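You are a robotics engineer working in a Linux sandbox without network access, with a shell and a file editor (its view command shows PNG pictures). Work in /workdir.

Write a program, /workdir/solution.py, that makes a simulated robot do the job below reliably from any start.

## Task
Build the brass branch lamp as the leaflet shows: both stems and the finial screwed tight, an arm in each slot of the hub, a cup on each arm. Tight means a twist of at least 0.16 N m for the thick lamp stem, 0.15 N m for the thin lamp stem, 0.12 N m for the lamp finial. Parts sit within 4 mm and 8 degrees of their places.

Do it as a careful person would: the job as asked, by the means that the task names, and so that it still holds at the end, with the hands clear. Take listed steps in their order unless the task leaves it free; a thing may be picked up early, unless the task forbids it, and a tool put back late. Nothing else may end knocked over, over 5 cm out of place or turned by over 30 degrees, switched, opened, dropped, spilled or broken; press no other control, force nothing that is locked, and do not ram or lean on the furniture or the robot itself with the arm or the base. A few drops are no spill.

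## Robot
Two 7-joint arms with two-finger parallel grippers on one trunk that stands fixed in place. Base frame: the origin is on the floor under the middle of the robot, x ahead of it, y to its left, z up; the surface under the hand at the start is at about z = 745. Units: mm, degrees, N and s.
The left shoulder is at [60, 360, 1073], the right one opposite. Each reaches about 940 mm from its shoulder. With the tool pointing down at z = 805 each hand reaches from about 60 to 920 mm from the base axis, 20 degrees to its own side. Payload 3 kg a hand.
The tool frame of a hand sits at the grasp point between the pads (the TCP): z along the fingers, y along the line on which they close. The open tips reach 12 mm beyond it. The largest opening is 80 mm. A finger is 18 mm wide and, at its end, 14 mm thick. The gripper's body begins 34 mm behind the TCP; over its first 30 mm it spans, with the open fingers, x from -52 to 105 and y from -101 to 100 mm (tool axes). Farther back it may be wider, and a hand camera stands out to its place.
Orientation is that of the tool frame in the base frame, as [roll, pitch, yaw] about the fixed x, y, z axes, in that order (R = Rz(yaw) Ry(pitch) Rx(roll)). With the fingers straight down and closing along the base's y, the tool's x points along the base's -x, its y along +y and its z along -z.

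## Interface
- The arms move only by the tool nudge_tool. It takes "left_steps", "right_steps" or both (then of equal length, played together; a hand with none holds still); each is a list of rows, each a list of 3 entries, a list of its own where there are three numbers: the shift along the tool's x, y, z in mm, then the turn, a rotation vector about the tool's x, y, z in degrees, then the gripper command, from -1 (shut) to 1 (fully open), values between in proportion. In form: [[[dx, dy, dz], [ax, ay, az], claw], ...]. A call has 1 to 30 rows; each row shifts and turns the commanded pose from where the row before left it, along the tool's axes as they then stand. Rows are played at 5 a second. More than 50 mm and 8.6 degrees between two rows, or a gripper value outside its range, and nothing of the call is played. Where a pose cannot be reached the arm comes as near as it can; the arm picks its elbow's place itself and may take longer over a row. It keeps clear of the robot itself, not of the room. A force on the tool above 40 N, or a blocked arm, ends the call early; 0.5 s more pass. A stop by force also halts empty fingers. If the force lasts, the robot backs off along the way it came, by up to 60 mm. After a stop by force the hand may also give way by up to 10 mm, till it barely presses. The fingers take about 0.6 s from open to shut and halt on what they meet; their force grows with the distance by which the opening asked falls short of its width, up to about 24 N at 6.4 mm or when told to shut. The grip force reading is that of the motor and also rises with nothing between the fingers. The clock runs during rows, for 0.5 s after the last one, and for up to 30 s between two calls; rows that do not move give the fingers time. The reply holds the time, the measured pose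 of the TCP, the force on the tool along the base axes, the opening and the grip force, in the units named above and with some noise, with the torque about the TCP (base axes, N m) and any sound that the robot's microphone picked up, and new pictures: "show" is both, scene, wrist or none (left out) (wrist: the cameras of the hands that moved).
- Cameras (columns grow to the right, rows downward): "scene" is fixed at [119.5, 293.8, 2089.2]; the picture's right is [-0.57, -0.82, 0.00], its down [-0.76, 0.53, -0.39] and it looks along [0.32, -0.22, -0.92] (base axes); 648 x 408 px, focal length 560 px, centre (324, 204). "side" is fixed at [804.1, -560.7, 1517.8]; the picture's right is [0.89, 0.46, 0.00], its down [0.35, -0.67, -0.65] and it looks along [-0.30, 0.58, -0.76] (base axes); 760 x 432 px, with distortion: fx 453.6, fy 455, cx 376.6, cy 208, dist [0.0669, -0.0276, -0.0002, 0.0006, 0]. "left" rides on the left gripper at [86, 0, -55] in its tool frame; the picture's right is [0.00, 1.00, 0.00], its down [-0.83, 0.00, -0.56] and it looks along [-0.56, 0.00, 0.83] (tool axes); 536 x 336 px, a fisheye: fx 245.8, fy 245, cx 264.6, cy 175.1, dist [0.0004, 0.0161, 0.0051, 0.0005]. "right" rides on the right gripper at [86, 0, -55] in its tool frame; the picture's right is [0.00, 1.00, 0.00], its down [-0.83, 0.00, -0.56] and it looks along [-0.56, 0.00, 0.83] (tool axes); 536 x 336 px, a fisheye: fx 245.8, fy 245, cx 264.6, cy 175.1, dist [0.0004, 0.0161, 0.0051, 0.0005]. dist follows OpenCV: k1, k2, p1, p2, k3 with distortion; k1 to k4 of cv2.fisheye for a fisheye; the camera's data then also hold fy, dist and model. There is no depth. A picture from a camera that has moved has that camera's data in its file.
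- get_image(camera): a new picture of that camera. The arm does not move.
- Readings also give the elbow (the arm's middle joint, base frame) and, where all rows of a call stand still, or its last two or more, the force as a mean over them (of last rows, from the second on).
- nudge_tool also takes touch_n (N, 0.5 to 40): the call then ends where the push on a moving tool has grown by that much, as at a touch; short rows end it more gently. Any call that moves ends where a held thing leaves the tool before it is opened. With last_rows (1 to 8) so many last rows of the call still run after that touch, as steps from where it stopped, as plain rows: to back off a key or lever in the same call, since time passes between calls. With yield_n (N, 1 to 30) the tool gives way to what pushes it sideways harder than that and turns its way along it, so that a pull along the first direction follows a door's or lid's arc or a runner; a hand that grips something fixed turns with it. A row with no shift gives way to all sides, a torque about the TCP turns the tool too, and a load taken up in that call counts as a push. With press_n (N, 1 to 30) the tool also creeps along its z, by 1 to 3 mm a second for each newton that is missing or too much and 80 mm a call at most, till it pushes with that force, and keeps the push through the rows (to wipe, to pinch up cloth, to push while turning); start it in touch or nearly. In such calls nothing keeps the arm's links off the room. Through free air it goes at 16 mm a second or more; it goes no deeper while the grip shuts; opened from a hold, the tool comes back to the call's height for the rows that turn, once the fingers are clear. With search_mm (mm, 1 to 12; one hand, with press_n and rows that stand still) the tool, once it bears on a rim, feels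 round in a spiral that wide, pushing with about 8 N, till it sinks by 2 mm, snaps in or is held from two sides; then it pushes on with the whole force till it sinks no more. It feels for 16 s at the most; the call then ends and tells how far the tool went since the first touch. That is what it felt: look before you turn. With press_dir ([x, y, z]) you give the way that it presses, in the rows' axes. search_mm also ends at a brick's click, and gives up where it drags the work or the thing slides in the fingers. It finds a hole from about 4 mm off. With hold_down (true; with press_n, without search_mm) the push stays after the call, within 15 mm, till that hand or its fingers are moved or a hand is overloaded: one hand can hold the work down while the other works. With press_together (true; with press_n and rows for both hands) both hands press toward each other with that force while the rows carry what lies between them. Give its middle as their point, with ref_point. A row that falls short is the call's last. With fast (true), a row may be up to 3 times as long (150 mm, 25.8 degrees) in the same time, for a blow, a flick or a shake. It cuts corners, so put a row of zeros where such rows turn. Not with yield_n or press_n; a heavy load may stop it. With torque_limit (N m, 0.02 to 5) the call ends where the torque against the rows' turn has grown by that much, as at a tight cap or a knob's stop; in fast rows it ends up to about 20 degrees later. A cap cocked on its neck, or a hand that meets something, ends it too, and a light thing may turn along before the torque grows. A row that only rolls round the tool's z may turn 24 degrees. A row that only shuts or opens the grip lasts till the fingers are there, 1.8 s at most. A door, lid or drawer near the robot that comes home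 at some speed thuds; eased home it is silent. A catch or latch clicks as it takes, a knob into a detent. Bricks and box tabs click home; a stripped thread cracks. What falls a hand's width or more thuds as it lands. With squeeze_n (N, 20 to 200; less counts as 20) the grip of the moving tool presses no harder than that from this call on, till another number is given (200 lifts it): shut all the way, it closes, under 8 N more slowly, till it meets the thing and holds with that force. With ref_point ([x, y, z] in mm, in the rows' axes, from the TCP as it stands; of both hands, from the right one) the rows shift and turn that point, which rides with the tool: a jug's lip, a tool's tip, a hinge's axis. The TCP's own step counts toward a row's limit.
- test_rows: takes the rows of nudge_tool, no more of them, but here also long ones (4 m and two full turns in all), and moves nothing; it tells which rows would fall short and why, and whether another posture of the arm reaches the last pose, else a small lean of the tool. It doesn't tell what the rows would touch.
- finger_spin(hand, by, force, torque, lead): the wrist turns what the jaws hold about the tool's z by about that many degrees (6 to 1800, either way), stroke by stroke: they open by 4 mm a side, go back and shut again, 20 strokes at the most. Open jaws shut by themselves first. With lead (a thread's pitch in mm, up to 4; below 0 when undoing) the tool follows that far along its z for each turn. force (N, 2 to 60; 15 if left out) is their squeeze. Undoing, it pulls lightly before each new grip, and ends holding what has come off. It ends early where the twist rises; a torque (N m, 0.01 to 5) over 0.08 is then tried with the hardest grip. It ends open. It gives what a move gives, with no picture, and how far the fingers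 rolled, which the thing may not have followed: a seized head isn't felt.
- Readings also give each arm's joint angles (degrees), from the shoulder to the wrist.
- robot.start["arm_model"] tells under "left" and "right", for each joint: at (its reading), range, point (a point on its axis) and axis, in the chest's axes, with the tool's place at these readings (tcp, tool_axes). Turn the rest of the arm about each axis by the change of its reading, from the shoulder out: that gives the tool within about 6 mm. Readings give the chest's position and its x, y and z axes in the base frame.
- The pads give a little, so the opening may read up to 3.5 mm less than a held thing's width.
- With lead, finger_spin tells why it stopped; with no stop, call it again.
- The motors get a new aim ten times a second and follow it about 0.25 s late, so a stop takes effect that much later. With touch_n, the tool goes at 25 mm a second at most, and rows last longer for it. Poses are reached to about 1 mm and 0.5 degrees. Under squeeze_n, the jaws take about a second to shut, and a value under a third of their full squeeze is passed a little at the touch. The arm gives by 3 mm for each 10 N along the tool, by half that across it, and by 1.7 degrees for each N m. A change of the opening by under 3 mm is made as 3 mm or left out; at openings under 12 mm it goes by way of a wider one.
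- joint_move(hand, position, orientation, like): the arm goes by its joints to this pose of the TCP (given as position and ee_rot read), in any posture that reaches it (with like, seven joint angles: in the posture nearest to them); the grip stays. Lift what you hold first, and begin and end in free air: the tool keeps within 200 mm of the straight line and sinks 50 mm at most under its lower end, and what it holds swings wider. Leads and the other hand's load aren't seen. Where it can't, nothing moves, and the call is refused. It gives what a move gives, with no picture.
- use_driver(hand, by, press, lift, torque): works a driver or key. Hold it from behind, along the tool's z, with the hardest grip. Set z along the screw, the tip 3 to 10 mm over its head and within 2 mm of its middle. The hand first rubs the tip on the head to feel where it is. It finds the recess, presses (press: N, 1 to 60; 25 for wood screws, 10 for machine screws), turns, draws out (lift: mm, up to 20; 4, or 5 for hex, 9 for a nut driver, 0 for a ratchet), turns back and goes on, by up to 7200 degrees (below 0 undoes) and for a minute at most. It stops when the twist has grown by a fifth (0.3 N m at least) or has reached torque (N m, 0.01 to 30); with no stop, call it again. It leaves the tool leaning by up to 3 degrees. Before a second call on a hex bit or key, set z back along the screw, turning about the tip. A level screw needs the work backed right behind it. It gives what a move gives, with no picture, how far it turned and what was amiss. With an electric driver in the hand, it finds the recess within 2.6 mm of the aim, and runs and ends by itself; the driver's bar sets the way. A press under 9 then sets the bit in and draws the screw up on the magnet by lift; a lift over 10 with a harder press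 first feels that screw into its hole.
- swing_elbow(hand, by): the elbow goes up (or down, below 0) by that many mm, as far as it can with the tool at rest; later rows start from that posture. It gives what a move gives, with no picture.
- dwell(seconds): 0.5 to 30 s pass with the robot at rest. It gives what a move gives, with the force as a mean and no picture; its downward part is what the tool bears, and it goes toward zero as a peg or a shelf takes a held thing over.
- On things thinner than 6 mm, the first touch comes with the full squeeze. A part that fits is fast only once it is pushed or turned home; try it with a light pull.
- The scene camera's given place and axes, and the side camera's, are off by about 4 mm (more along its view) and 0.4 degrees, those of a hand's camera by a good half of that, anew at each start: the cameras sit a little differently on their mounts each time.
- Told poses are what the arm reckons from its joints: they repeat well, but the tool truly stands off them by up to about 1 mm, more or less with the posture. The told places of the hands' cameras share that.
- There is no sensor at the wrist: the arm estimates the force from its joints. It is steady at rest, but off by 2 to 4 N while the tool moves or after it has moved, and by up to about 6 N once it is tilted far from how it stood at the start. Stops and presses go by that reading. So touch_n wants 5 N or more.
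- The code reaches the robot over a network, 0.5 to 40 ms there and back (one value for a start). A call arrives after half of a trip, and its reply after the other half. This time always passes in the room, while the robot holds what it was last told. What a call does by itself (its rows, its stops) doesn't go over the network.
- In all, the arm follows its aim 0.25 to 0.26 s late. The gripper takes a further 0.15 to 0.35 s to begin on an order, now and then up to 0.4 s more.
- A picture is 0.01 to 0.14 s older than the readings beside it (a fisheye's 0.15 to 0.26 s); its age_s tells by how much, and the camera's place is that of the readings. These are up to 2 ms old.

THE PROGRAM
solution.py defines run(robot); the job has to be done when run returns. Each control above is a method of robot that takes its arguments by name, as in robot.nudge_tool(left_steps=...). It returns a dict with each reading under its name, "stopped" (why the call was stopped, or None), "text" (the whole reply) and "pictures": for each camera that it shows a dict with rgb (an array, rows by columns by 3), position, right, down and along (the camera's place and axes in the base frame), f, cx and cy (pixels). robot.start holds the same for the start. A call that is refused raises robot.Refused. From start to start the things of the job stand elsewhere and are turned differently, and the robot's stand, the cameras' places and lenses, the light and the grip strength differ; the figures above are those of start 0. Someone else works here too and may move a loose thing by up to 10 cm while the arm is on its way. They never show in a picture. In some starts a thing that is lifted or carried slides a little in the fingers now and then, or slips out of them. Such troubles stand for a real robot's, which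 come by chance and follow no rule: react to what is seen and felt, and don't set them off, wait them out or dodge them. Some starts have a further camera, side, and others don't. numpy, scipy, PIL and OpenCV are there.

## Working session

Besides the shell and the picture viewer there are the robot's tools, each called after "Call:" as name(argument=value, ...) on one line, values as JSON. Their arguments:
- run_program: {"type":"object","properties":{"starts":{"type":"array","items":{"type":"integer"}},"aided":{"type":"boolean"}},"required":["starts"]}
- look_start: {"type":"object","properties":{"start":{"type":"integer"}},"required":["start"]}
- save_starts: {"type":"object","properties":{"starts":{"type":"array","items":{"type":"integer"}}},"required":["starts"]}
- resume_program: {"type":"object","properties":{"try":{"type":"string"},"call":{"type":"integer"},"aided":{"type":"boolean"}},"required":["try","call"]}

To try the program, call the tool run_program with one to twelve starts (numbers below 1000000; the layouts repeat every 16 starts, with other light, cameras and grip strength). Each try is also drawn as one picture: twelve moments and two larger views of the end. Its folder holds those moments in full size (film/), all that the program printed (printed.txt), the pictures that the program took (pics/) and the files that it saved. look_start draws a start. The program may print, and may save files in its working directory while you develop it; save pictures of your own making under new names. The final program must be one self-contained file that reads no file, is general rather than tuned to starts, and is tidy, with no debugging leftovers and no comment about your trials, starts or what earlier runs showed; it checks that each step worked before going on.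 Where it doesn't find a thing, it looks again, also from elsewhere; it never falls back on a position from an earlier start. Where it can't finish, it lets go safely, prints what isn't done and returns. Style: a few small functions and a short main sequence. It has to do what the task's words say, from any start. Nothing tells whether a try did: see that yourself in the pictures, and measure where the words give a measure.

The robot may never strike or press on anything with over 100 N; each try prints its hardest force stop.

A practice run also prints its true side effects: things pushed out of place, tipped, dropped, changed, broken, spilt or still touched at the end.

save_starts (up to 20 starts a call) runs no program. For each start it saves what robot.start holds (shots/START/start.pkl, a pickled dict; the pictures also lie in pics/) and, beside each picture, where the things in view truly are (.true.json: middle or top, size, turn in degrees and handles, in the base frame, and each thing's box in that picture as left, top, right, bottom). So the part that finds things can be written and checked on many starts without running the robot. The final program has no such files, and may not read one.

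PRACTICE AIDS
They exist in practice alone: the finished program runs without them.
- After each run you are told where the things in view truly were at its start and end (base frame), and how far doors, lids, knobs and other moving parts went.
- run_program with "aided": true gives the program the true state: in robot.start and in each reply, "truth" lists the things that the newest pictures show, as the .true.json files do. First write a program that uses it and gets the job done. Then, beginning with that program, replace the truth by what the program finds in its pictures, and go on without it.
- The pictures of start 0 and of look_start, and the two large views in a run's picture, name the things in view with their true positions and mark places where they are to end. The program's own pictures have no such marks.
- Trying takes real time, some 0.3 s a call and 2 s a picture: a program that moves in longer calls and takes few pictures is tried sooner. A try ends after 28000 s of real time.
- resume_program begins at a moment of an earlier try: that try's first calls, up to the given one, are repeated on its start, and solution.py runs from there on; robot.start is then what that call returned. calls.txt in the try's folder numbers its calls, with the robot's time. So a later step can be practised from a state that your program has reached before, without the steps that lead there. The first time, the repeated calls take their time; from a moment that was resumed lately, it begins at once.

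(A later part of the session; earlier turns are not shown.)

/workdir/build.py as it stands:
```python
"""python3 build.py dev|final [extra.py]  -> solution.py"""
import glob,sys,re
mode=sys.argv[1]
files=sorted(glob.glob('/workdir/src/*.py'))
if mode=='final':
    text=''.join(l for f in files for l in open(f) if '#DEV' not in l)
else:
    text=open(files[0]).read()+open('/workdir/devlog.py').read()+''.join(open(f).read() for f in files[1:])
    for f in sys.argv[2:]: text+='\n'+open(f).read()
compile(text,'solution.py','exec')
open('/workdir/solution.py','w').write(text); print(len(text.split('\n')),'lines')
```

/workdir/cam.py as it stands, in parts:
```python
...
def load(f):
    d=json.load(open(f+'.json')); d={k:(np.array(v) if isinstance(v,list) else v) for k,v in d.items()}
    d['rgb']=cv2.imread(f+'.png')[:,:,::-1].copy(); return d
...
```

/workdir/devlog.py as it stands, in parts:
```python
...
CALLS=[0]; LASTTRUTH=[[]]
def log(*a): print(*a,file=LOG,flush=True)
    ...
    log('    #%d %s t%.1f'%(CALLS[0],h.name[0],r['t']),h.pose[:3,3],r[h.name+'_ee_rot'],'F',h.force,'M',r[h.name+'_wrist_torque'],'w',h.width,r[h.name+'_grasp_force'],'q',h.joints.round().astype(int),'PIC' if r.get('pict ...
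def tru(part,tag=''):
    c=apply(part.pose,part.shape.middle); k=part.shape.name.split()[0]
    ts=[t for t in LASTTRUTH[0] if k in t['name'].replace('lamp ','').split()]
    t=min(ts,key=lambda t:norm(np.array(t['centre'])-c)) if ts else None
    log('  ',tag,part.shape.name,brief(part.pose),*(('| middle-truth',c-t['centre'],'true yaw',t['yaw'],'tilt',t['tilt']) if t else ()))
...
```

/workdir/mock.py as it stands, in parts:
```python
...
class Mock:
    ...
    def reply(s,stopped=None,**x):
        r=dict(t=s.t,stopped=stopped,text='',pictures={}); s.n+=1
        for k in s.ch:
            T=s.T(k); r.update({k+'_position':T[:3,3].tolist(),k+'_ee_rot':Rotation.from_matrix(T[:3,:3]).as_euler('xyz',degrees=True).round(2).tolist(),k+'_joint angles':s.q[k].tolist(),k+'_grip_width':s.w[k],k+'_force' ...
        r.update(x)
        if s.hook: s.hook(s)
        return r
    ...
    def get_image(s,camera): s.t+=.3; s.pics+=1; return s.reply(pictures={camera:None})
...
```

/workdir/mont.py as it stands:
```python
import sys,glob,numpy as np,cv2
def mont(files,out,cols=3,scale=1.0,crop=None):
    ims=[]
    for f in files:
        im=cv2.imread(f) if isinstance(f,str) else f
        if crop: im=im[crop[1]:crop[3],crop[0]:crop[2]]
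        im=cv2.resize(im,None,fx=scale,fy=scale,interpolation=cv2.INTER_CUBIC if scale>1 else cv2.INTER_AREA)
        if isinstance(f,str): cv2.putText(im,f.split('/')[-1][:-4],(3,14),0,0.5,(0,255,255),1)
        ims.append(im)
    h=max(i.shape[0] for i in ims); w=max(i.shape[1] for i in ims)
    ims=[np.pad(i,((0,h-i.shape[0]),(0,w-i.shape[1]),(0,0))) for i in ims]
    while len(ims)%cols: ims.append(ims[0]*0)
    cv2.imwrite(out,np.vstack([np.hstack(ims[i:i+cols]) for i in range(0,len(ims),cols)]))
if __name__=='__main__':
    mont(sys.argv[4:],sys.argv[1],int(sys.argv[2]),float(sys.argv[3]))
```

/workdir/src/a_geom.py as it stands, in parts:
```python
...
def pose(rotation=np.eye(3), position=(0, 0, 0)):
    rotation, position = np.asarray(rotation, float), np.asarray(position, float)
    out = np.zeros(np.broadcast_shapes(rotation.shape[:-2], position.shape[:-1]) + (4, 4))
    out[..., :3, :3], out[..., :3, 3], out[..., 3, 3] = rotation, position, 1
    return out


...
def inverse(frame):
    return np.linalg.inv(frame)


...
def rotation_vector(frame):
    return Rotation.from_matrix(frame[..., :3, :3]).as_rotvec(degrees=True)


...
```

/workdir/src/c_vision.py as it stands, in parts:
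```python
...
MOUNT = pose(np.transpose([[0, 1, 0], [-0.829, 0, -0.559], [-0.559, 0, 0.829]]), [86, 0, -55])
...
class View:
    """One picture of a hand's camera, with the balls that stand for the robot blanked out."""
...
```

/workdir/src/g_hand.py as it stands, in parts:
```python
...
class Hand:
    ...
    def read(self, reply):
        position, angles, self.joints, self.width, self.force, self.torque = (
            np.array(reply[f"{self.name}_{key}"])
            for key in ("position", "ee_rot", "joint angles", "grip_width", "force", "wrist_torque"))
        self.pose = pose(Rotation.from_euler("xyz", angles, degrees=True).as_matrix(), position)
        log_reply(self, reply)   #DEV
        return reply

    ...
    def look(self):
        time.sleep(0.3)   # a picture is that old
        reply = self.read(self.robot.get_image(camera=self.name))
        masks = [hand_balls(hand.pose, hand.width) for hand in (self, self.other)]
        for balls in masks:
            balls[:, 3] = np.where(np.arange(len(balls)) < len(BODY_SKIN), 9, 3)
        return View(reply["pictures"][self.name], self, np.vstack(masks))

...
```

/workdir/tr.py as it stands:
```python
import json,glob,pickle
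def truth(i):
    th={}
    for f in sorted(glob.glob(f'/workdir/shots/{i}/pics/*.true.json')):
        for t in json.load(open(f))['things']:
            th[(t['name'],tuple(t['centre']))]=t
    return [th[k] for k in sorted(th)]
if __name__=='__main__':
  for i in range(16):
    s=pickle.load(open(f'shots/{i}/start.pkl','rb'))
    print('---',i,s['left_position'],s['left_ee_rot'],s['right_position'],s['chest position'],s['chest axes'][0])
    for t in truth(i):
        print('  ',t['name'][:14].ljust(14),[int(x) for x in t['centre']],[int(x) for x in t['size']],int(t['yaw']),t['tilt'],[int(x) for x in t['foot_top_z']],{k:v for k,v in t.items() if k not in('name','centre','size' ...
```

Call:
run_program(starts=[3,5,11,13], aided=true)

```text
start 3: the program crashed; ended at 4 s after 3 calls; force stops 0; side effects: none; picture: runs/017_start3/film.png
truly, at the start (base frame, mm): slotted lamp hub middle [641.0, -61.0, 764.0], turned -90.0 degrees; lamp arm middle [463.0, 205.0, 758.0], turned 155.0 degrees; lamp arm middle [418.0, 435.0, 755.0], turned -92.0 degrees; lamp arm middle [561.0, 277.0, 776.0], turned -90.0 degrees; lamp arm middle [616.0, 277.0, 776.0], turned -90.0 degrees; lamp arm middle [674.0, 412.0, 758.0], turned -87.0 degrees; wick cup middle [429.0, -170.0, 766.0], turned -45.0 degrees; wick cup middle [528.0, -194.0, 766.0], turned -13.0 degrees; wick cup middle [662.0, -170.0, 766.0], turned -21.0 degrees; wick cup middle [414.0, -257.0, 766.0], turned -44.0 degrees; wick cup middle [629.0, -263.0, 766.0], turned 26.0 degrees; top dish middle [480.0, 420.0, 765.0], turned -7.0 degrees; thick lamp stem middle [595.0, -127.0, 770.0], turned -64.0 degrees; thin lamp stem middle [453.0, -47.0, 765.0], turned 157.0 degrees;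 lamp finial middle [669.0, -110.0, 765.0], turned 6.0 degrees; lamp foot middle [591.0, 79.0, 773.0], turned -90.0 degrees
truly, at the end (base frame, mm): slotted lamp hub middle [641.0, -61.0, 764.0], turned -90.0 degrees; lamp arm middle [463.0, 205.0, 758.0], turned 155.0 degrees; lamp arm middle [418.0, 435.0, 755.0], turned -92.0 degrees; lamp arm middle [561.0, 277.0, 776.0], turned -90.0 degrees; lamp arm middle [616.0, 277.0, 776.0], turned -90.0 degrees; lamp arm middle [674.0, 412.0, 758.0], turned -87.0 degrees; wick cup middle [429.0, -170.0, 766.0], turned -45.0 degrees; wick cup middle [528.0, -194.0, 766.0], turned -13.0 degrees; wick cup middle [662.0, -170.0, 766.0], turned -21.0 degrees; wick cup middle [414.0, -257.0, 766.0], turned -44.0 degrees; wick cup middle [629.0, -263.0, 766.0], turned 26.0 degrees; top dish middle [480.0, 420.0, 765.0], turned -7.0 degrees; thick lamp stem middle [595.0, -127.0, 770.0], turned -64.0 degrees; thin lamp stem middle [453.0, -47.0, 765.0], turned 157.0 degrees; lamp finial middle [669.0, -110.0, 765.0], turned 6.0 degrees; green parts board middle [571.0, 79.0, 759.0], turned -90.0 degrees
Traceback (most recent call last):
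  File "solution.py", line 1370, in run
    try: _run(robot)
         ~~~~^^^^^^^
  File "solution.py", line 1357, in run
    survey(bench)
    ~~~~~~^^^^^^^
  File "solution.py", line 886, in survey
    views += peek(bench, hand, (*bench.board + (x, side * y + aside), 985), 0, slope)
             ~~~~^^^^^^^^^^^^^^^^^^^^^^^^^^^^^^^^^^^^^^^^^^^^^^^^^^^^^^^^^^^^^^^^^^^^
  File "solution.py", line 876, in peek
    return [hand.look()]
            ~~~~~~~~~^^
  File "solution.py", line 723, in look
    reply = self.read(self.robot.get_image(camera=self.name))
  File "solution.py", line 671, in read
    position, angles, self.joints, self.width, self.force, self.torque = (
    ^^^^^^^^^^^^^^^^^^^^^^^^^^^^^^^^^^^^^^^^^^^^^^^^^^^^^^^^^^^^^^^^^^
  File "solution.py", line 672, in <genexpr>
    np.array(reply[f"{self.name}_{key}"])
             ~~~~~^^^^^^^^^^^^^^^^^^^^^^
KeyError: 'left_position'

start 5: the program crashed; ended at 2 s after 2 calls; force stops 0; side effects: none; picture: runs/017_start5/film.png
truly, at the start (base frame, mm): slotted lamp hub middle [600.0, -84.0, 764.0], turned -139.0 degrees; lamp arm middle [428.0, 395.0, 755.0], turned -134.0 degrees; lamp arm middle [506.0, 277.0, 776.0], turned -90.0 degrees; lamp arm middle [561.0, 277.0, 776.0], turned -90.0 degrees; lamp arm middle [468.0, 168.0, 758.0], turned -114.0 degrees; lamp arm middle [671.0, 277.0, 776.0], turned -90.0 degrees; wick cup middle [433.0, -257.0, 766.0], turned -170.0 degrees; wick cup middle [625.0, -272.0, 766.0], turned 94.0 degrees; wick cup middle [420.0, -146.0, 766.0], turned 34.0 degrees; wick cup middle [504.0, -216.0, 766.0], turned -180.0 degrees; wick cup middle [628.0, -164.0, 766.0], turned 180.0 degrees; top dish middle [541.0, 409.0, 765.0], turned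 -90.0 degrees; thick lamp stem middle [510.0, -165.0, 770.0], turned 64.0 degrees; thin lamp stem middle [463.0, -35.0, 765.0], turned 142.0 degrees; lamp finial middle [481.0, -105.0, 765.0], turned -9.0 degrees; lamp foot middle [591.0, 79.0, 773.0], turned -90.0 degrees
truly, at the end (base frame, mm): slotted lamp hub middle [600.0, -84.0, 764.0], turned -139.0 degrees; lamp arm middle [428.0, 395.0, 755.0], turned -134.0 degrees; lamp arm middle [506.0, 277.0, 776.0], turned -90.0 degrees; lamp arm middle [561.0, 277.0, 776.0], turned -90.0 degrees; lamp arm middle [468.0, 168.0, 758.0], turned -114.0 degrees; lamp arm middle [671.0, 277.0, 776.0], turned -90.0 degrees; wick cup middle [433.0, -257.0, 766.0], turned -170.0 degrees; wick cup middle [625.0, -272.0, 766.0], turned 94.0 degrees; wick cup middle [420.0, -146.0, 766.0], turned 34.0 degrees; wick cup middle [504.0, -216.0, 766.0], turned -180.0 degrees; wick cup middle [628.0, -164.0, 766.0], turned 180.0 degrees; top dish middle [541.0, 409.0, 765.0], turned -90.0 degrees; thick lamp stem middle [510.0, -165.0, 770.0], turned 64.0 degrees; thin lamp stem middle [463.0, -35.0, 765.0], turned 142.0 degrees; lamp finial middle [481.0, -105.0, 765.0], turned -9.0 degrees; green parts board middle [571.0, 79.0, 759.0], turned -90.0 degrees
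Traceback (most recent call last):
  File "solution.py", line 1370, in run
    try: _run(robot)
         ~~~~^^^^^^^
  File "solution.py", line 1357, in run
    survey(bench)
    ~~~~~~^^^^^^^
  File "solution.py", line 886, in survey
    views += peek(bench, hand, (*bench.board + (x, side * y + aside), 985), 0, slope)
             ~~~~^^^^^^^^^^^^^^^^^^^^^^^^^^^^^^^^^^^^^^^^^^^^^^^^^^^^^^^^^^^^^^^^^^^^
  File "solution.py", line 876, in peek
    return [hand.look()]
            ~~~~~~~~~^^
  File "solution.py", line 723, in look
    reply = self.read(self.robot.get_image(camera=self.name))
  File "solution.py", line 671, in read
    position, angles, self.joints, self.width, self.force, self.torque = (
    ^^^^^^^^^^^^^^^^^^^^^^^^^^^^^^^^^^^^^^^^^^^^^^^^^^^^^^^^^^^^^^^^^^
  File "solution.py", line 672, in <genexpr>
    np.array(reply[f"{self.name}_{key}"])
             ~~~~~^^^^^^^^^^^^^^^^^^^^^^
KeyError: 'left_position'

start 11: the program crashed; ended at 2 s after 2 calls; force stops 0; side effects: none; picture: runs/017_start11/film.png
truly, at the start (base frame, mm): slotted lamp hub middle [718.0, -152.0, 764.0], turned -67.0 degrees; lamp arm middle [513.0, 274.0, 756.0], turned 84.0 degrees; lamp arm middle [540.0, 214.0, 767.0], turned -133.0 degrees; lamp arm middle [518.0, 143.0, 756.0], turned -4.0 degrees; lamp arm middle [716.0, 227.0, 776.0], turned -90.0 degrees; lamp arm middle [771.0, 227.0, 776.0], turned -90.0 degrees; wick cup middle [523.0, -169.0, 766.0], turned 80.0 degrees; wick cup middle [654.0, -304.0, 766.0], turned -161.0 degrees; wick cup middle [762.0, -234.0, 766.0], turned -127.0 degrees; wick cup middle [567.0, -323.0, 766.0], turned 65.0 degrees; wick cup middle [752.0, -315.0, 766.0], turned 125.0 degrees; top dish middle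 [596.0, 366.0, 765.0], turned -111.0 degrees; thick lamp stem middle [571.0, -101.0, 798.0], turned -90.0 degrees; thin lamp stem middle [631.0, -161.0, 800.0], turned -90.0 degrees; lamp finial middle [612.0, -92.0, 765.0], turned 39.0 degrees; lamp foot middle [691.0, 29.0, 773.0], turned -90.0 degrees
truly, at the end (base frame, mm): slotted lamp hub middle [718.0, -152.0, 764.0], turned -67.0 degrees; lamp arm middle [513.0, 274.0, 756.0], turned 84.0 degrees; lamp arm middle [540.0, 214.0, 767.0], turned -133.0 degrees; lamp arm middle [518.0, 143.0, 756.0], turned -4.0 degrees; lamp arm middle [716.0, 227.0, 776.0], turned -90.0 degrees; lamp arm middle [771.0, 227.0, 776.0], turned -90.0 degrees; wick cup middle [523.0, -169.0, 766.0], turned 80.0 degrees; wick cup middle [654.0, -304.0, 766.0], turned -161.0 degrees; wick cup middle [762.0, -234.0, 766.0], turned -127.0 degrees; wick cup middle [567.0, -323.0, 766.0], turned 65.0 degrees; wick cup middle [752.0, -315.0, 766.0], turned 125.0 degrees; top dish middle [596.0, 366.0, 765.0], turned -111.0 degrees; thick lamp stem middle [571.0, -101.0, 798.0], turned -90.0 degrees; thin lamp stem middle [631.0, -161.0, 800.0], turned -90.0 degrees; lamp finial middle [612.0, -92.0, 765.0], turned 39.0 degrees; green parts board middle [671.0, 29.0, 759.0], turned -90.0 degrees
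Traceback (most recent call last):
  File "solution.py", line 1370, in run
    try: _run(robot)
         ~~~~^^^^^^^
  File "solution.py", line 1357, in run
    survey(bench)
    ~~~~~~^^^^^^^
  File "solution.py", line 886, in survey
    views += peek(bench, hand, (*bench.board + (x, side * y + aside), 985), 0, slope)
             ~~~~^^^^^^^^^^^^^^^^^^^^^^^^^^^^^^^^^^^^^^^^^^^^^^^^^^^^^^^^^^^^^^^^^^^^
  File "solution.py", line 876, in peek
    return [hand.look()]
            ~~~~~~~~~^^
  File "solution.py", line 723, in look
    reply = self.read(self.robot.get_image(camera=self.name))
  File "solution.py", line 671, in read
    position, angles, self.joints, self.width, self.force, self.torque = (
    ^^^^^^^^^^^^^^^^^^^^^^^^^^^^^^^^^^^^^^^^^^^^^^^^^^^^^^^^^^^^^^^^^^
  File "solution.py", line 672, in <genexpr>
    np.array(reply[f"{self.name}_{key}"])
             ~~~~~^^^^^^^^^^^^^^^^^^^^^^
KeyError: 'left_position'

start 13: the program crashed; ended at 3 s after 3 calls; force stops 0; side effects: none; picture: runs/017_start13/film.png
truly, at the start (base frame, mm): slotted lamp hub middle [625.0, -1.0, 764.0], turned -25.0 degrees; lamp arm middle [565.0, 324.0, 758.0], turned 67.0 degrees; lamp arm middle [476.0, 140.0, 758.0], turned -51.0 degrees; lamp arm middle [536.0, 207.0, 758.0], turned 162.0 degrees; lamp arm middle [489.0, 466.0, 758.0], turned -56.0 degrees; lamp arm middle [693.0, 386.0, 758.0], turned -65.0 degrees; wick cup middle [465.0, -127.0, 766.0], turned -1.0 degrees; wick cup middle [591.0, -141.0, 766.0], turned -90.0 degrees; wick cup middle [703.0, -96.0, 766.0], turned -131.0 degrees; wick cup middle [546.0, -195.0, 766.0], turned -109.0 degrees; wick cup middle [692.0, -226.0, 766.0], turned -98.0 degrees; top dish middle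 [557.0, 472.0, 765.0], turned 73.0 degrees; thick lamp stem middle [497.0, 7.0, 770.0], turned 160.0 degrees; thin lamp stem middle [546.0, -56.0, 765.0], turned 61.0 degrees; lamp finial middle [634.0, -213.0, 765.0], turned -167.0 degrees; lamp foot middle [641.0, 129.0, 773.0], turned -90.0 degrees
truly, at the end (base frame, mm): slotted lamp hub middle [625.0, -1.0, 764.0], turned -25.0 degrees; lamp arm middle [565.0, 324.0, 758.0], turned 67.0 degrees; lamp arm middle [476.0, 140.0, 758.0], turned -51.0 degrees; lamp arm middle [536.0, 207.0, 758.0], turned 162.0 degrees; lamp arm middle [489.0, 466.0, 758.0], turned -56.0 degrees; lamp arm middle [693.0, 386.0, 758.0], turned -65.0 degrees; wick cup middle [465.0, -127.0, 766.0], turned -1.0 degrees; wick cup middle [591.0, -141.0, 766.0], turned -90.0 degrees; wick cup middle [703.0, -96.0, 766.0], turned -131.0 degrees; wick cup middle [546.0, -195.0, 766.0], turned -109.0 degrees; wick cup middle [692.0, -226.0, 766.0], turned -98.0 degrees; top dish middle [557.0, 472.0, 765.0], turned 73.0 degrees; thick lamp stem middle [497.0, 7.0, 770.0], turned 160.0 degrees; thin lamp stem middle [546.0, -56.0, 765.0], turned 61.0 degrees; lamp finial middle [634.0, -213.0, 765.0], turned -167.0 degrees; green parts board middle [621.0, 129.0, 759.0], turned -90.0 degrees
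Traceback (most recent call last):
  File "solution.py", line 1370, in run
    try: _run(robot)
         ~~~~^^^^^^^
  File "solution.py", line 1357, in run
    survey(bench)
    ~~~~~~^^^^^^^
  File "solution.py", line 886, in survey
    views += peek(bench, hand, (*bench.board + (x, side * y + aside), 985), 0, slope)
             ~~~~^^^^^^^^^^^^^^^^^^^^^^^^^^^^^^^^^^^^^^^^^^^^^^^^^^^^^^^^^^^^^^^^^^^^
  File "solution.py", line 876, in peek
    return [hand.look()]
            ~~~~~~~~~^^
  File "solution.py", line 723, in look
    reply = self.read(self.robot.get_image(camera=self.name))
  File "solution.py", line 671, in read
    position, angles, self.joints, self.width, self.force, self.torque = (
    ^^^^^^^^^^^^^^^^^^^^^^^^^^^^^^^^^^^^^^^^^^^^^^^^^^^^^^^^^^^^^^^^^^
  File "solution.py", line 672, in <genexpr>
    np.array(reply[f"{self.name}_{key}"])
             ~~~~~^^^^^^^^^^^^^^^^^^^^^^
KeyError: 'left_position'
```

```bash
cd /workdir && cat > t5.py <<'E'
from dev import *
for n in range(16):
    s=pickle.load(open(f'shots/{n}/start.pkl','rb'))
    for k in('left','right'):
        p=s['pictures'][k]; T=pose(Rotation.from_euler('xyz',s[k+'_ee_rot'],degrees=True).as_matrix(),s[k+'_position'])
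        told=pose(np.transpose([p[x] for x in ("right","down","along")]),p["position"]); d=inverse(MOUNT)@inverse(T)@told
        print(n,k,d[:3,3],rotation_vector(d),p['f'],p['rgb'].shape,end='   ')
    print()
E
python3 t5.py
```

```text
0 left [-0.5   0.25  0.53] [-0.14 -0.03 -0.  ] 245.8 (336, 536, 3)   0 right [ 1.2  -0.19  1.01] [-0.18 -0.   -0.06] 245.8 (336, 536, 3)   
1 left [-0.6   0.33  0.4 ] [-0.24 -0.05  0.07] 245.8 (336, 536, 3)   1 right [ 1.26 -0.26  1.09] [-0.28 -0.04  0.09] 245.8 (336, 536, 3)   
2 left [-0.5   0.14  0.33] [-0.19 -0.01 -0.02] 245.8 (336, 536, 3)   2 right [ 1.45 -0.26  0.91] [-0.23  0.02 -0.05] 245.8 (336, 536, 3)   
3 left [-0.6   0.22  0.39] [-0.22 -0.02  0.07] 245.8 (336, 536, 3)   3 right [ 1.4  -0.28  1.32] [-0.28 -0.01 -0.01] 245.8 (336, 536, 3)   
4 left [-0.65  0.11  0.2 ] [-0.24  0.04 -0.04] 245.8 (336, 536, 3)   4 right [ 1.25 -0.23  1.05] [-0.17  0.07 -0.02] 245.8 (336, 536, 3)   
5 left [-0.3   0.14  0.33] [-0.25  0.04  0.01] 245.8 (336, 536, 3)   5 right [ 1.06 -0.22  1.6 ] [-0.24  0.07 -0.01] 245.8 (336, 536, 3)   
6 left [-0.5   0.44  0.42] [-0.18 -0.07  0.02] 245.8 (336, 536, 3)   6 right [ 1.25 -0.15  0.93] [-0.16 -0.1   0.03] 245.8 (336, 536, 3)   
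7 left [-0.3  -0.28  0.41] [-0.23 -0.04 -0.02] 245.8 (336, 536, 3)   7 right [ 1.3  -0.14  1.11] [-0.26 -0.06  0.02] 245.8 (336, 536, 3)   
8 left [-0.4   0.22  0.39] [-0.15 -0.12 -0.06] 245.8 (336, 536, 3)   8 right [ 1.3  -0.17  1.33] [-0.11 -0.07 -0.08] 245.8 (336, 536, 3)   
9 left [-0.4   0.52  0.47] [-0.26  0.    0.02] 245.8 (336, 536, 3)   9 right [ 1.2  -0.64  1.13] [-0.26  0.01  0.01] 245.8 (336, 536, 3)   
10 left [-0.7   0.36  0.36] [-0.23 -0.07 -0.05] 245.8 (336, 536, 3)   10 right [ 1.55 -0.41  0.99] [-0.22 -0.14 -0.01] 245.8 (336, 536, 3)   
11 left [-0.5   0.33  0.22] [-0.3   0.07 -0.1 ] 245.8 (336, 536, 3)   11 right [ 1.2  -0.23  1.05] [-0.33  0.06 -0.11] 245.8 (336, 536, 3)   
12 left [-0.5   0.11 -0.17] [-0.27 -0.03  0.14] 245.8 (336, 536, 3)   12 right [ 1.3  -0.37  1.08] [-0.27 -0.02  0.14] 245.8 (336, 536, 3)   
13 left [-0.7   0.03  0.5 ] [-0.22 -0.01 -0.01] 245.8 (336, 536, 3)   13 right [ 1.4  -0.31  1.  ] [-0.2  -0.01 -0.03] 245.8 (336, 536, 3)   
14 left [-0.2   0.03  0.14] [-0.24 -0.1   0.05] 245.8 (336, 536, 3)   14 right [ 1.5  -0.2   1.19] [-0.3  -0.09 -0.01] 245.8 (336, 536, 3)   
15 left [-0.4   0.25  0.53] [-0.21  0.06  0.05] 245.8 (336, 536, 3)   15 right [ 1.2  -0.31  1.  ] [-0.22  0.04  0.04] 245.8 (336, 536, 3)   
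```

```bash
cd /workdir && python3 - <<'E'
import re
f='src/g_hand.py'; s=open(f).read()
s=s.replace('''        reply = self.read(self.robot.get_image(camera=self.name))
''','''        picture = self.robot.get_image(camera=self.name)["pictures"][self.name]
        log_picture(self, picture)   #DEV
''').replace('''View(reply["pictures"][self.name], self,''','''View(picture, self,''')
open(f,'w').write(s)
f='devlog.py'; s=open(f).read()
s=s.replace('def tru(part','''NPIC=[0]
def log_picture(h,p):
    CALLS[0]+=1; NPIC[0]+=1
    if p is None: return
    d=inverse(h.pose@MOUNT)@pose(np.transpose([p[x] for x in ("right","down","along")]),p["position"])
    log('    #%d %s PIC %d'%(CALLS[0],h.name[0],NPIC[0]),d[:3,3],np.round(10*rotation_vector(d)))
def tru(part''')
open(f,'w').write(s)
E
cat > x_first.py <<'E'
def recover(bench):
    raise SystemExit('stop at first trouble')
E
cat > x_wrap.py <<'E'
_run=run
class Spy:
    def __init__(s,r): s.r=r; s.start=r.start; s.Refused=r.Refused
    def __getattr__(s,k):
        f=getattr(s.r,k)
        def g(**a):
            r=f(**a)
            if r.get('truth'):
                LASTTRUTH[0]=r['truth']
            return r
        return g
def run(robot):
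    try: _run(Spy(robot))
    except BaseException as e:
        import traceback; log(traceback.format_exc()); print('ENDED',repr(e)[:200])
E
sed -i "s/    for f in sys.argv\[2:\]:/    for f in sys.argv[2:]+['\/workdir\/x_wrap.py']:/" build.py; python3 build.py dev x_first.py; python3 mock.py 3
```

```text
1391 lines
--- start 3 [571.  79.]
mounted 16
   sim 735 s, calls 467, pics 125, real 19 s {}
```

Call:
run_program(starts=[3,5,11,13], aided=true)

```text
start 3: the program ran to its end; ended at 322 s after 167 calls; force stops 1, the hardest at 40 N; side effects: samai finial is still touched; picture: runs/018_start3/film.png
truly, at the start (base frame, mm): slotted lamp hub middle [641.0, -61.0, 764.0], turned -90.0 degrees; lamp arm middle [463.0, 205.0, 758.0], turned 155.0 degrees; lamp arm middle [418.0, 435.0, 755.0], turned -92.0 degrees; lamp arm middle [561.0, 277.0, 776.0], turned -90.0 degrees; lamp arm middle [616.0, 277.0, 776.0], turned -90.0 degrees; lamp arm middle [674.0, 412.0, 758.0], turned -87.0 degrees; wick cup middle [429.0, -170.0, 766.0], turned -45.0 degrees; wick cup middle [528.0, -194.0, 766.0], turned -13.0 degrees; wick cup middle [662.0, -170.0, 766.0], turned -21.0 degrees; wick cup middle [414.0, -257.0, 766.0], turned -44.0 degrees; wick cup middle [629.0, -263.0, 766.0], turned 26.0 degrees; top dish middle [480.0, 420.0, 765.0], turned -7.0 degrees; thick lamp stem middle [595.0, -127.0, 770.0], turned -64.0 degrees; thin lamp stem middle [453.0, -47.0, 765.0], turned 157.0 degrees; lamp finial middle [669.0, -110.0, 765.0], turned 6.0 degrees; lamp foot middle [591.0, 79.0, 773.0], turned -90.0 degrees
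truly, at the end (base frame, mm): slotted lamp hub middle [591.0, 80.0, 856.0], turned -161.0 degrees; lamp arm middle [463.0, 205.0, 758.0], turned 155.0 degrees; lamp arm middle [418.0, 435.0, 755.0], turned -92.0 degrees; lamp arm middle [561.0, 277.0, 776.0], turned -90.0 degrees; lamp arm middle [616.0, 277.0, 776.0], turned -90.0 degrees; lamp arm middle [674.0, 412.0, 758.0], turned -87.0 degrees; wick cup middle [429.0, -170.0, 766.0], turned -45.0 degrees; wick cup middle [528.0, -194.0, 766.0], turned -13.0 degrees; wick cup middle [662.0, -170.0, 766.0], turned -21.0 degrees; wick cup middle [414.0, -257.0, 766.0], turned -44.0 degrees; wick cup middle [629.0, -263.0, 766.0], turned 26.0 degrees; top dish middle [591.0, 79.0, 941.0], turned 12.0 degrees; thick lamp stem middle [591.0, 79.0, 830.0], turned -93.0 degrees; thin lamp stem middle [591.0, 79.0, 914.0], turned -172.0 degrees; lamp finial middle [667.0, -104.0, 858.0], turned 77.0 degrees; lamp foot middle [591.0, 79.0, 773.0], turned -153.0 degrees
finial: the right arm refused a move: it found no way there; nothing moved
ENDED SystemExit('stop at first trouble')

start 5: the program ran to its end; ended at 56 s after 33 calls; force stops 1, the hardest at 44 N; side effects: samai stem thick is still touched; samai finial is still touched; picture: runs/018_start5/film.png
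truly, at the start (base frame, mm): slotted lamp hub middle [600.0, -84.0, 764.0], turned -139.0 degrees; lamp arm middle [428.0, 395.0, 755.0], turned -134.0 degrees; lamp arm middle [506.0, 277.0, 776.0], turned -90.0 degrees; lamp arm middle [561.0, 277.0, 776.0], turned -90.0 degrees; lamp arm middle [468.0, 168.0, 758.0], turned -114.0 degrees; lamp arm middle [671.0, 277.0, 776.0], turned -90.0 degrees; wick cup middle [433.0, -257.0, 766.0], turned -170.0 degrees; wick cup middle [625.0, -272.0, 766.0], turned 94.0 degrees; wick cup middle [420.0, -146.0, 766.0], turned 34.0 degrees; wick cup middle [504.0, -216.0, 766.0], turned -180.0 degrees; wick cup middle [628.0, -164.0, 766.0], turned 180.0 degrees; top dish middle [541.0, 409.0, 765.0], turned -90.0 degrees; thick lamp stem middle [510.0, -165.0, 770.0], turned 64.0 degrees; thin lamp stem middle [463.0, -35.0, 765.0], turned 142.0 degrees; lamp finial middle [481.0, -105.0, 765.0], turned -9.0 degrees; lamp foot middle [591.0, 79.0, 773.0], turned -90.0 degrees
truly, at the end (base frame, mm): slotted lamp hub middle [600.0, -84.0, 764.0], turned -139.0 degrees; lamp arm middle [428.0, 395.0, 755.0], turned -134.0 degrees; lamp arm middle [506.0, 277.0, 776.0], turned -90.0 degrees; lamp arm middle [561.0, 277.0, 776.0], turned -90.0 degrees; lamp arm middle [468.0, 168.0, 758.0], turned -114.0 degrees; lamp arm middle [671.0, 277.0, 776.0], turned -90.0 degrees; wick cup middle [433.0, -257.0, 766.0], turned -170.0 degrees; wick cup middle [625.0, -272.0, 766.0], turned 94.0 degrees; wick cup middle [420.0, -146.0, 766.0], turned 34.0 degrees; wick cup middle [504.0, -216.0, 766.0], turned -180.0 degrees; wick cup middle [628.0, -164.0, 766.0], turned 180.0 degrees; top dish middle [541.0, 409.0, 765.0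], turned -90.0 degrees; thick lamp stem middle [537.0, -132.0, 793.0], turned 64.0 degrees; thin lamp stem middle [464.0, -34.0, 765.0], turned 54.0 degrees; lamp finial middle [470.0, -84.0, 765.0], turned 108.0 degrees; lamp foot middle [591.0, 79.0, 773.0], turned -90.0 degrees
thick stem: the right arm was stopped on its way
ENDED SystemExit('stop at first trouble')

start 11: the program ran to its end; ended at 343 s after 177 calls; force stops 0; side effects: none; picture: runs/018_start11/film.png
truly, at the start (base frame, mm): slotted lamp hub middle [718.0, -152.0, 764.0], turned -67.0 degrees; lamp arm middle [513.0, 274.0, 756.0], turned 84.0 degrees; lamp arm middle [540.0, 214.0, 767.0], turned -133.0 degrees; lamp arm middle [518.0, 143.0, 756.0], turned -4.0 degrees; lamp arm middle [716.0, 227.0, 776.0], turned -90.0 degrees; lamp arm middle [771.0, 227.0, 776.0], turned -90.0 degrees; wick cup middle [523.0, -169.0, 766.0], turned 80.0 degrees; wick cup middle [654.0, -304.0, 766.0], turned -161.0 degrees; wick cup middle [762.0, -234.0, 766.0], turned -127.0 degrees; wick cup middle [567.0, -323.0, 766.0], turned 65.0 degrees; wick cup middle [752.0, -315.0, 766.0], turned 125.0 degrees; top dish middle [596.0, 366.0, 765.0], turned -111.0 degrees; thick lamp stem middle [571.0, -101.0, 798.0], turned -90.0 degrees; thin lamp stem middle [631.0, -161.0, 800.0], turned -90.0 degrees; lamp finial middle [612.0, -92.0, 765.0], turned 39.0 degrees; lamp foot middle [691.0, 29.0, 773.0], turned -90.0 degrees
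truly, at the end (base frame, mm): slotted lamp hub middle [647.0, 26.0, 856.0], turned -168.0 degrees; lamp arm middle [513.0, 274.0, 756.0], turned 84.0 degrees; lamp arm middle [540.0, 214.0, 767.0], turned -133.0 degrees; lamp arm middle [517.0, 143.0, 756.0], turned -4.0 degrees; lamp arm middle [716.0, 227.0, 776.0], turned -90.0 degrees; lamp arm middle [771.0, 227.0, 776.0], turned -90.0 degrees; wick cup middle [523.0, -169.0, 766.0], turned 80.0 degrees; wick cup middle [654.0, -304.0, 766.0], turned -161.0 degrees; wick cup middle [762.0, -234.0, 766.0], turned -127.0 degrees; wick cup middle [567.0, -323.0, 766.0], turned 65.0 degrees; wick cup middle [752.0, -315.0, 766.0], turned 125.0 degrees; top dish middle [647.0, 26.0, 941.0], turned -174.0 degrees; thick lamp stem middle [647.0, 26.0, 830.0], turned -25.0 degrees; thin lamp stem middle [647.0, 26.0, 914.0], turned -26.0 degrees; lamp finial middle [736.0, -135.0, 765.0], turned -118.0 degrees; lamp foot middle [647.0, 26.0, 773.0], turned -141.0 degrees
finial: the finial does not sit right
ENDED SystemExit('stop at first trouble')

start 13: the program ran to its end; ended at 381 s after 197 calls; force stops 0; side effects: none; picture: runs/018_start13/film.png
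truly, at the start (base frame, mm): slotted lamp hub middle [625.0, -1.0, 764.0], turned -25.0 degrees; lamp arm middle [565.0, 324.0, 758.0], turned 67.0 degrees; lamp arm middle [476.0, 140.0, 758.0], turned -51.0 degrees; lamp arm middle [536.0, 207.0, 758.0], turned 162.0 degrees; lamp arm middle [489.0, 466.0, 758.0], turned -56.0 degrees; lamp arm middle [693.0, 386.0, 758.0], turned -65.0 degrees; wick cup middle [465.0, -127.0, 766.0], turned -1.0 degrees; wick cup middle [591.0, -141.0, 766.0], turned -90.0 degrees; wick cup middle [703.0, -96.0, 766.0], turned -131.0 degrees; wick cup middle [546.0, -195.0, 766.0], turned -109.0 degrees; wick cup middle [692.0, -226.0, 766.0], turned -98.0 degrees; top dish middle [557.0, 472.0, 765.0], turned 73.0 degrees; thick lamp stem middle [497.0, 7.0, 770.0], turned 160.0 degrees; thin lamp stem middle [546.0, -56.0, 765.0], turned 61.0 degrees; lamp finial middle [634.0, -213.0, 765.0], turned -167.0 degrees; lamp foot middle [641.0, 129.0, 773.0], turned -90.0 degrees
truly, at the end (base frame, mm): slotted lamp hub middle [640.0, 130.0, 856.0], turned -84.0 degrees; lamp arm middle [565.0, 324.0, 758.0], turned 68.0 degrees; lamp arm middle [476.0, 140.0, 758.0], turned -51.0 degrees; lamp arm middle [536.0, 207.0, 758.0], turned 162.0 degrees; lamp arm middle [489.0, 466.0, 758.0], turned -55.0 degrees; lamp arm middle [693.0, 386.0, 758.0], turned -65.0 degrees; wick cup middle [465.0, -127.0, 766.0], turned -1.0 degrees; wick cup middle [591.0, -141.0, 766.0], turned -90.0 degrees; wick cup middle [703.0, -96.0, 766.0], turned -131.0 degrees; wick cup middle [546.0, -195.0, 766.0], turned -109.0 degrees; wick cup middle [692.0, -226.0, 766.0], turned -98.0 degrees; top dish middle [641.0, 130.0, 941.0], turned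 -105.0 degrees; thick lamp stem middle [641.0, 130.0, 830.0], turned -106.0 degrees; thin lamp stem middle [641.0, 130.0, 914.0], turned 6.0 degrees; lamp finial middle [725.0, 115.0, 765.0], turned 62.0 degrees; lamp foot middle [641.0, 130.0, 773.0], turned -167.0 degrees
finial: the finial does not sit right
ENDED SystemExit('stop at first trouble')
```

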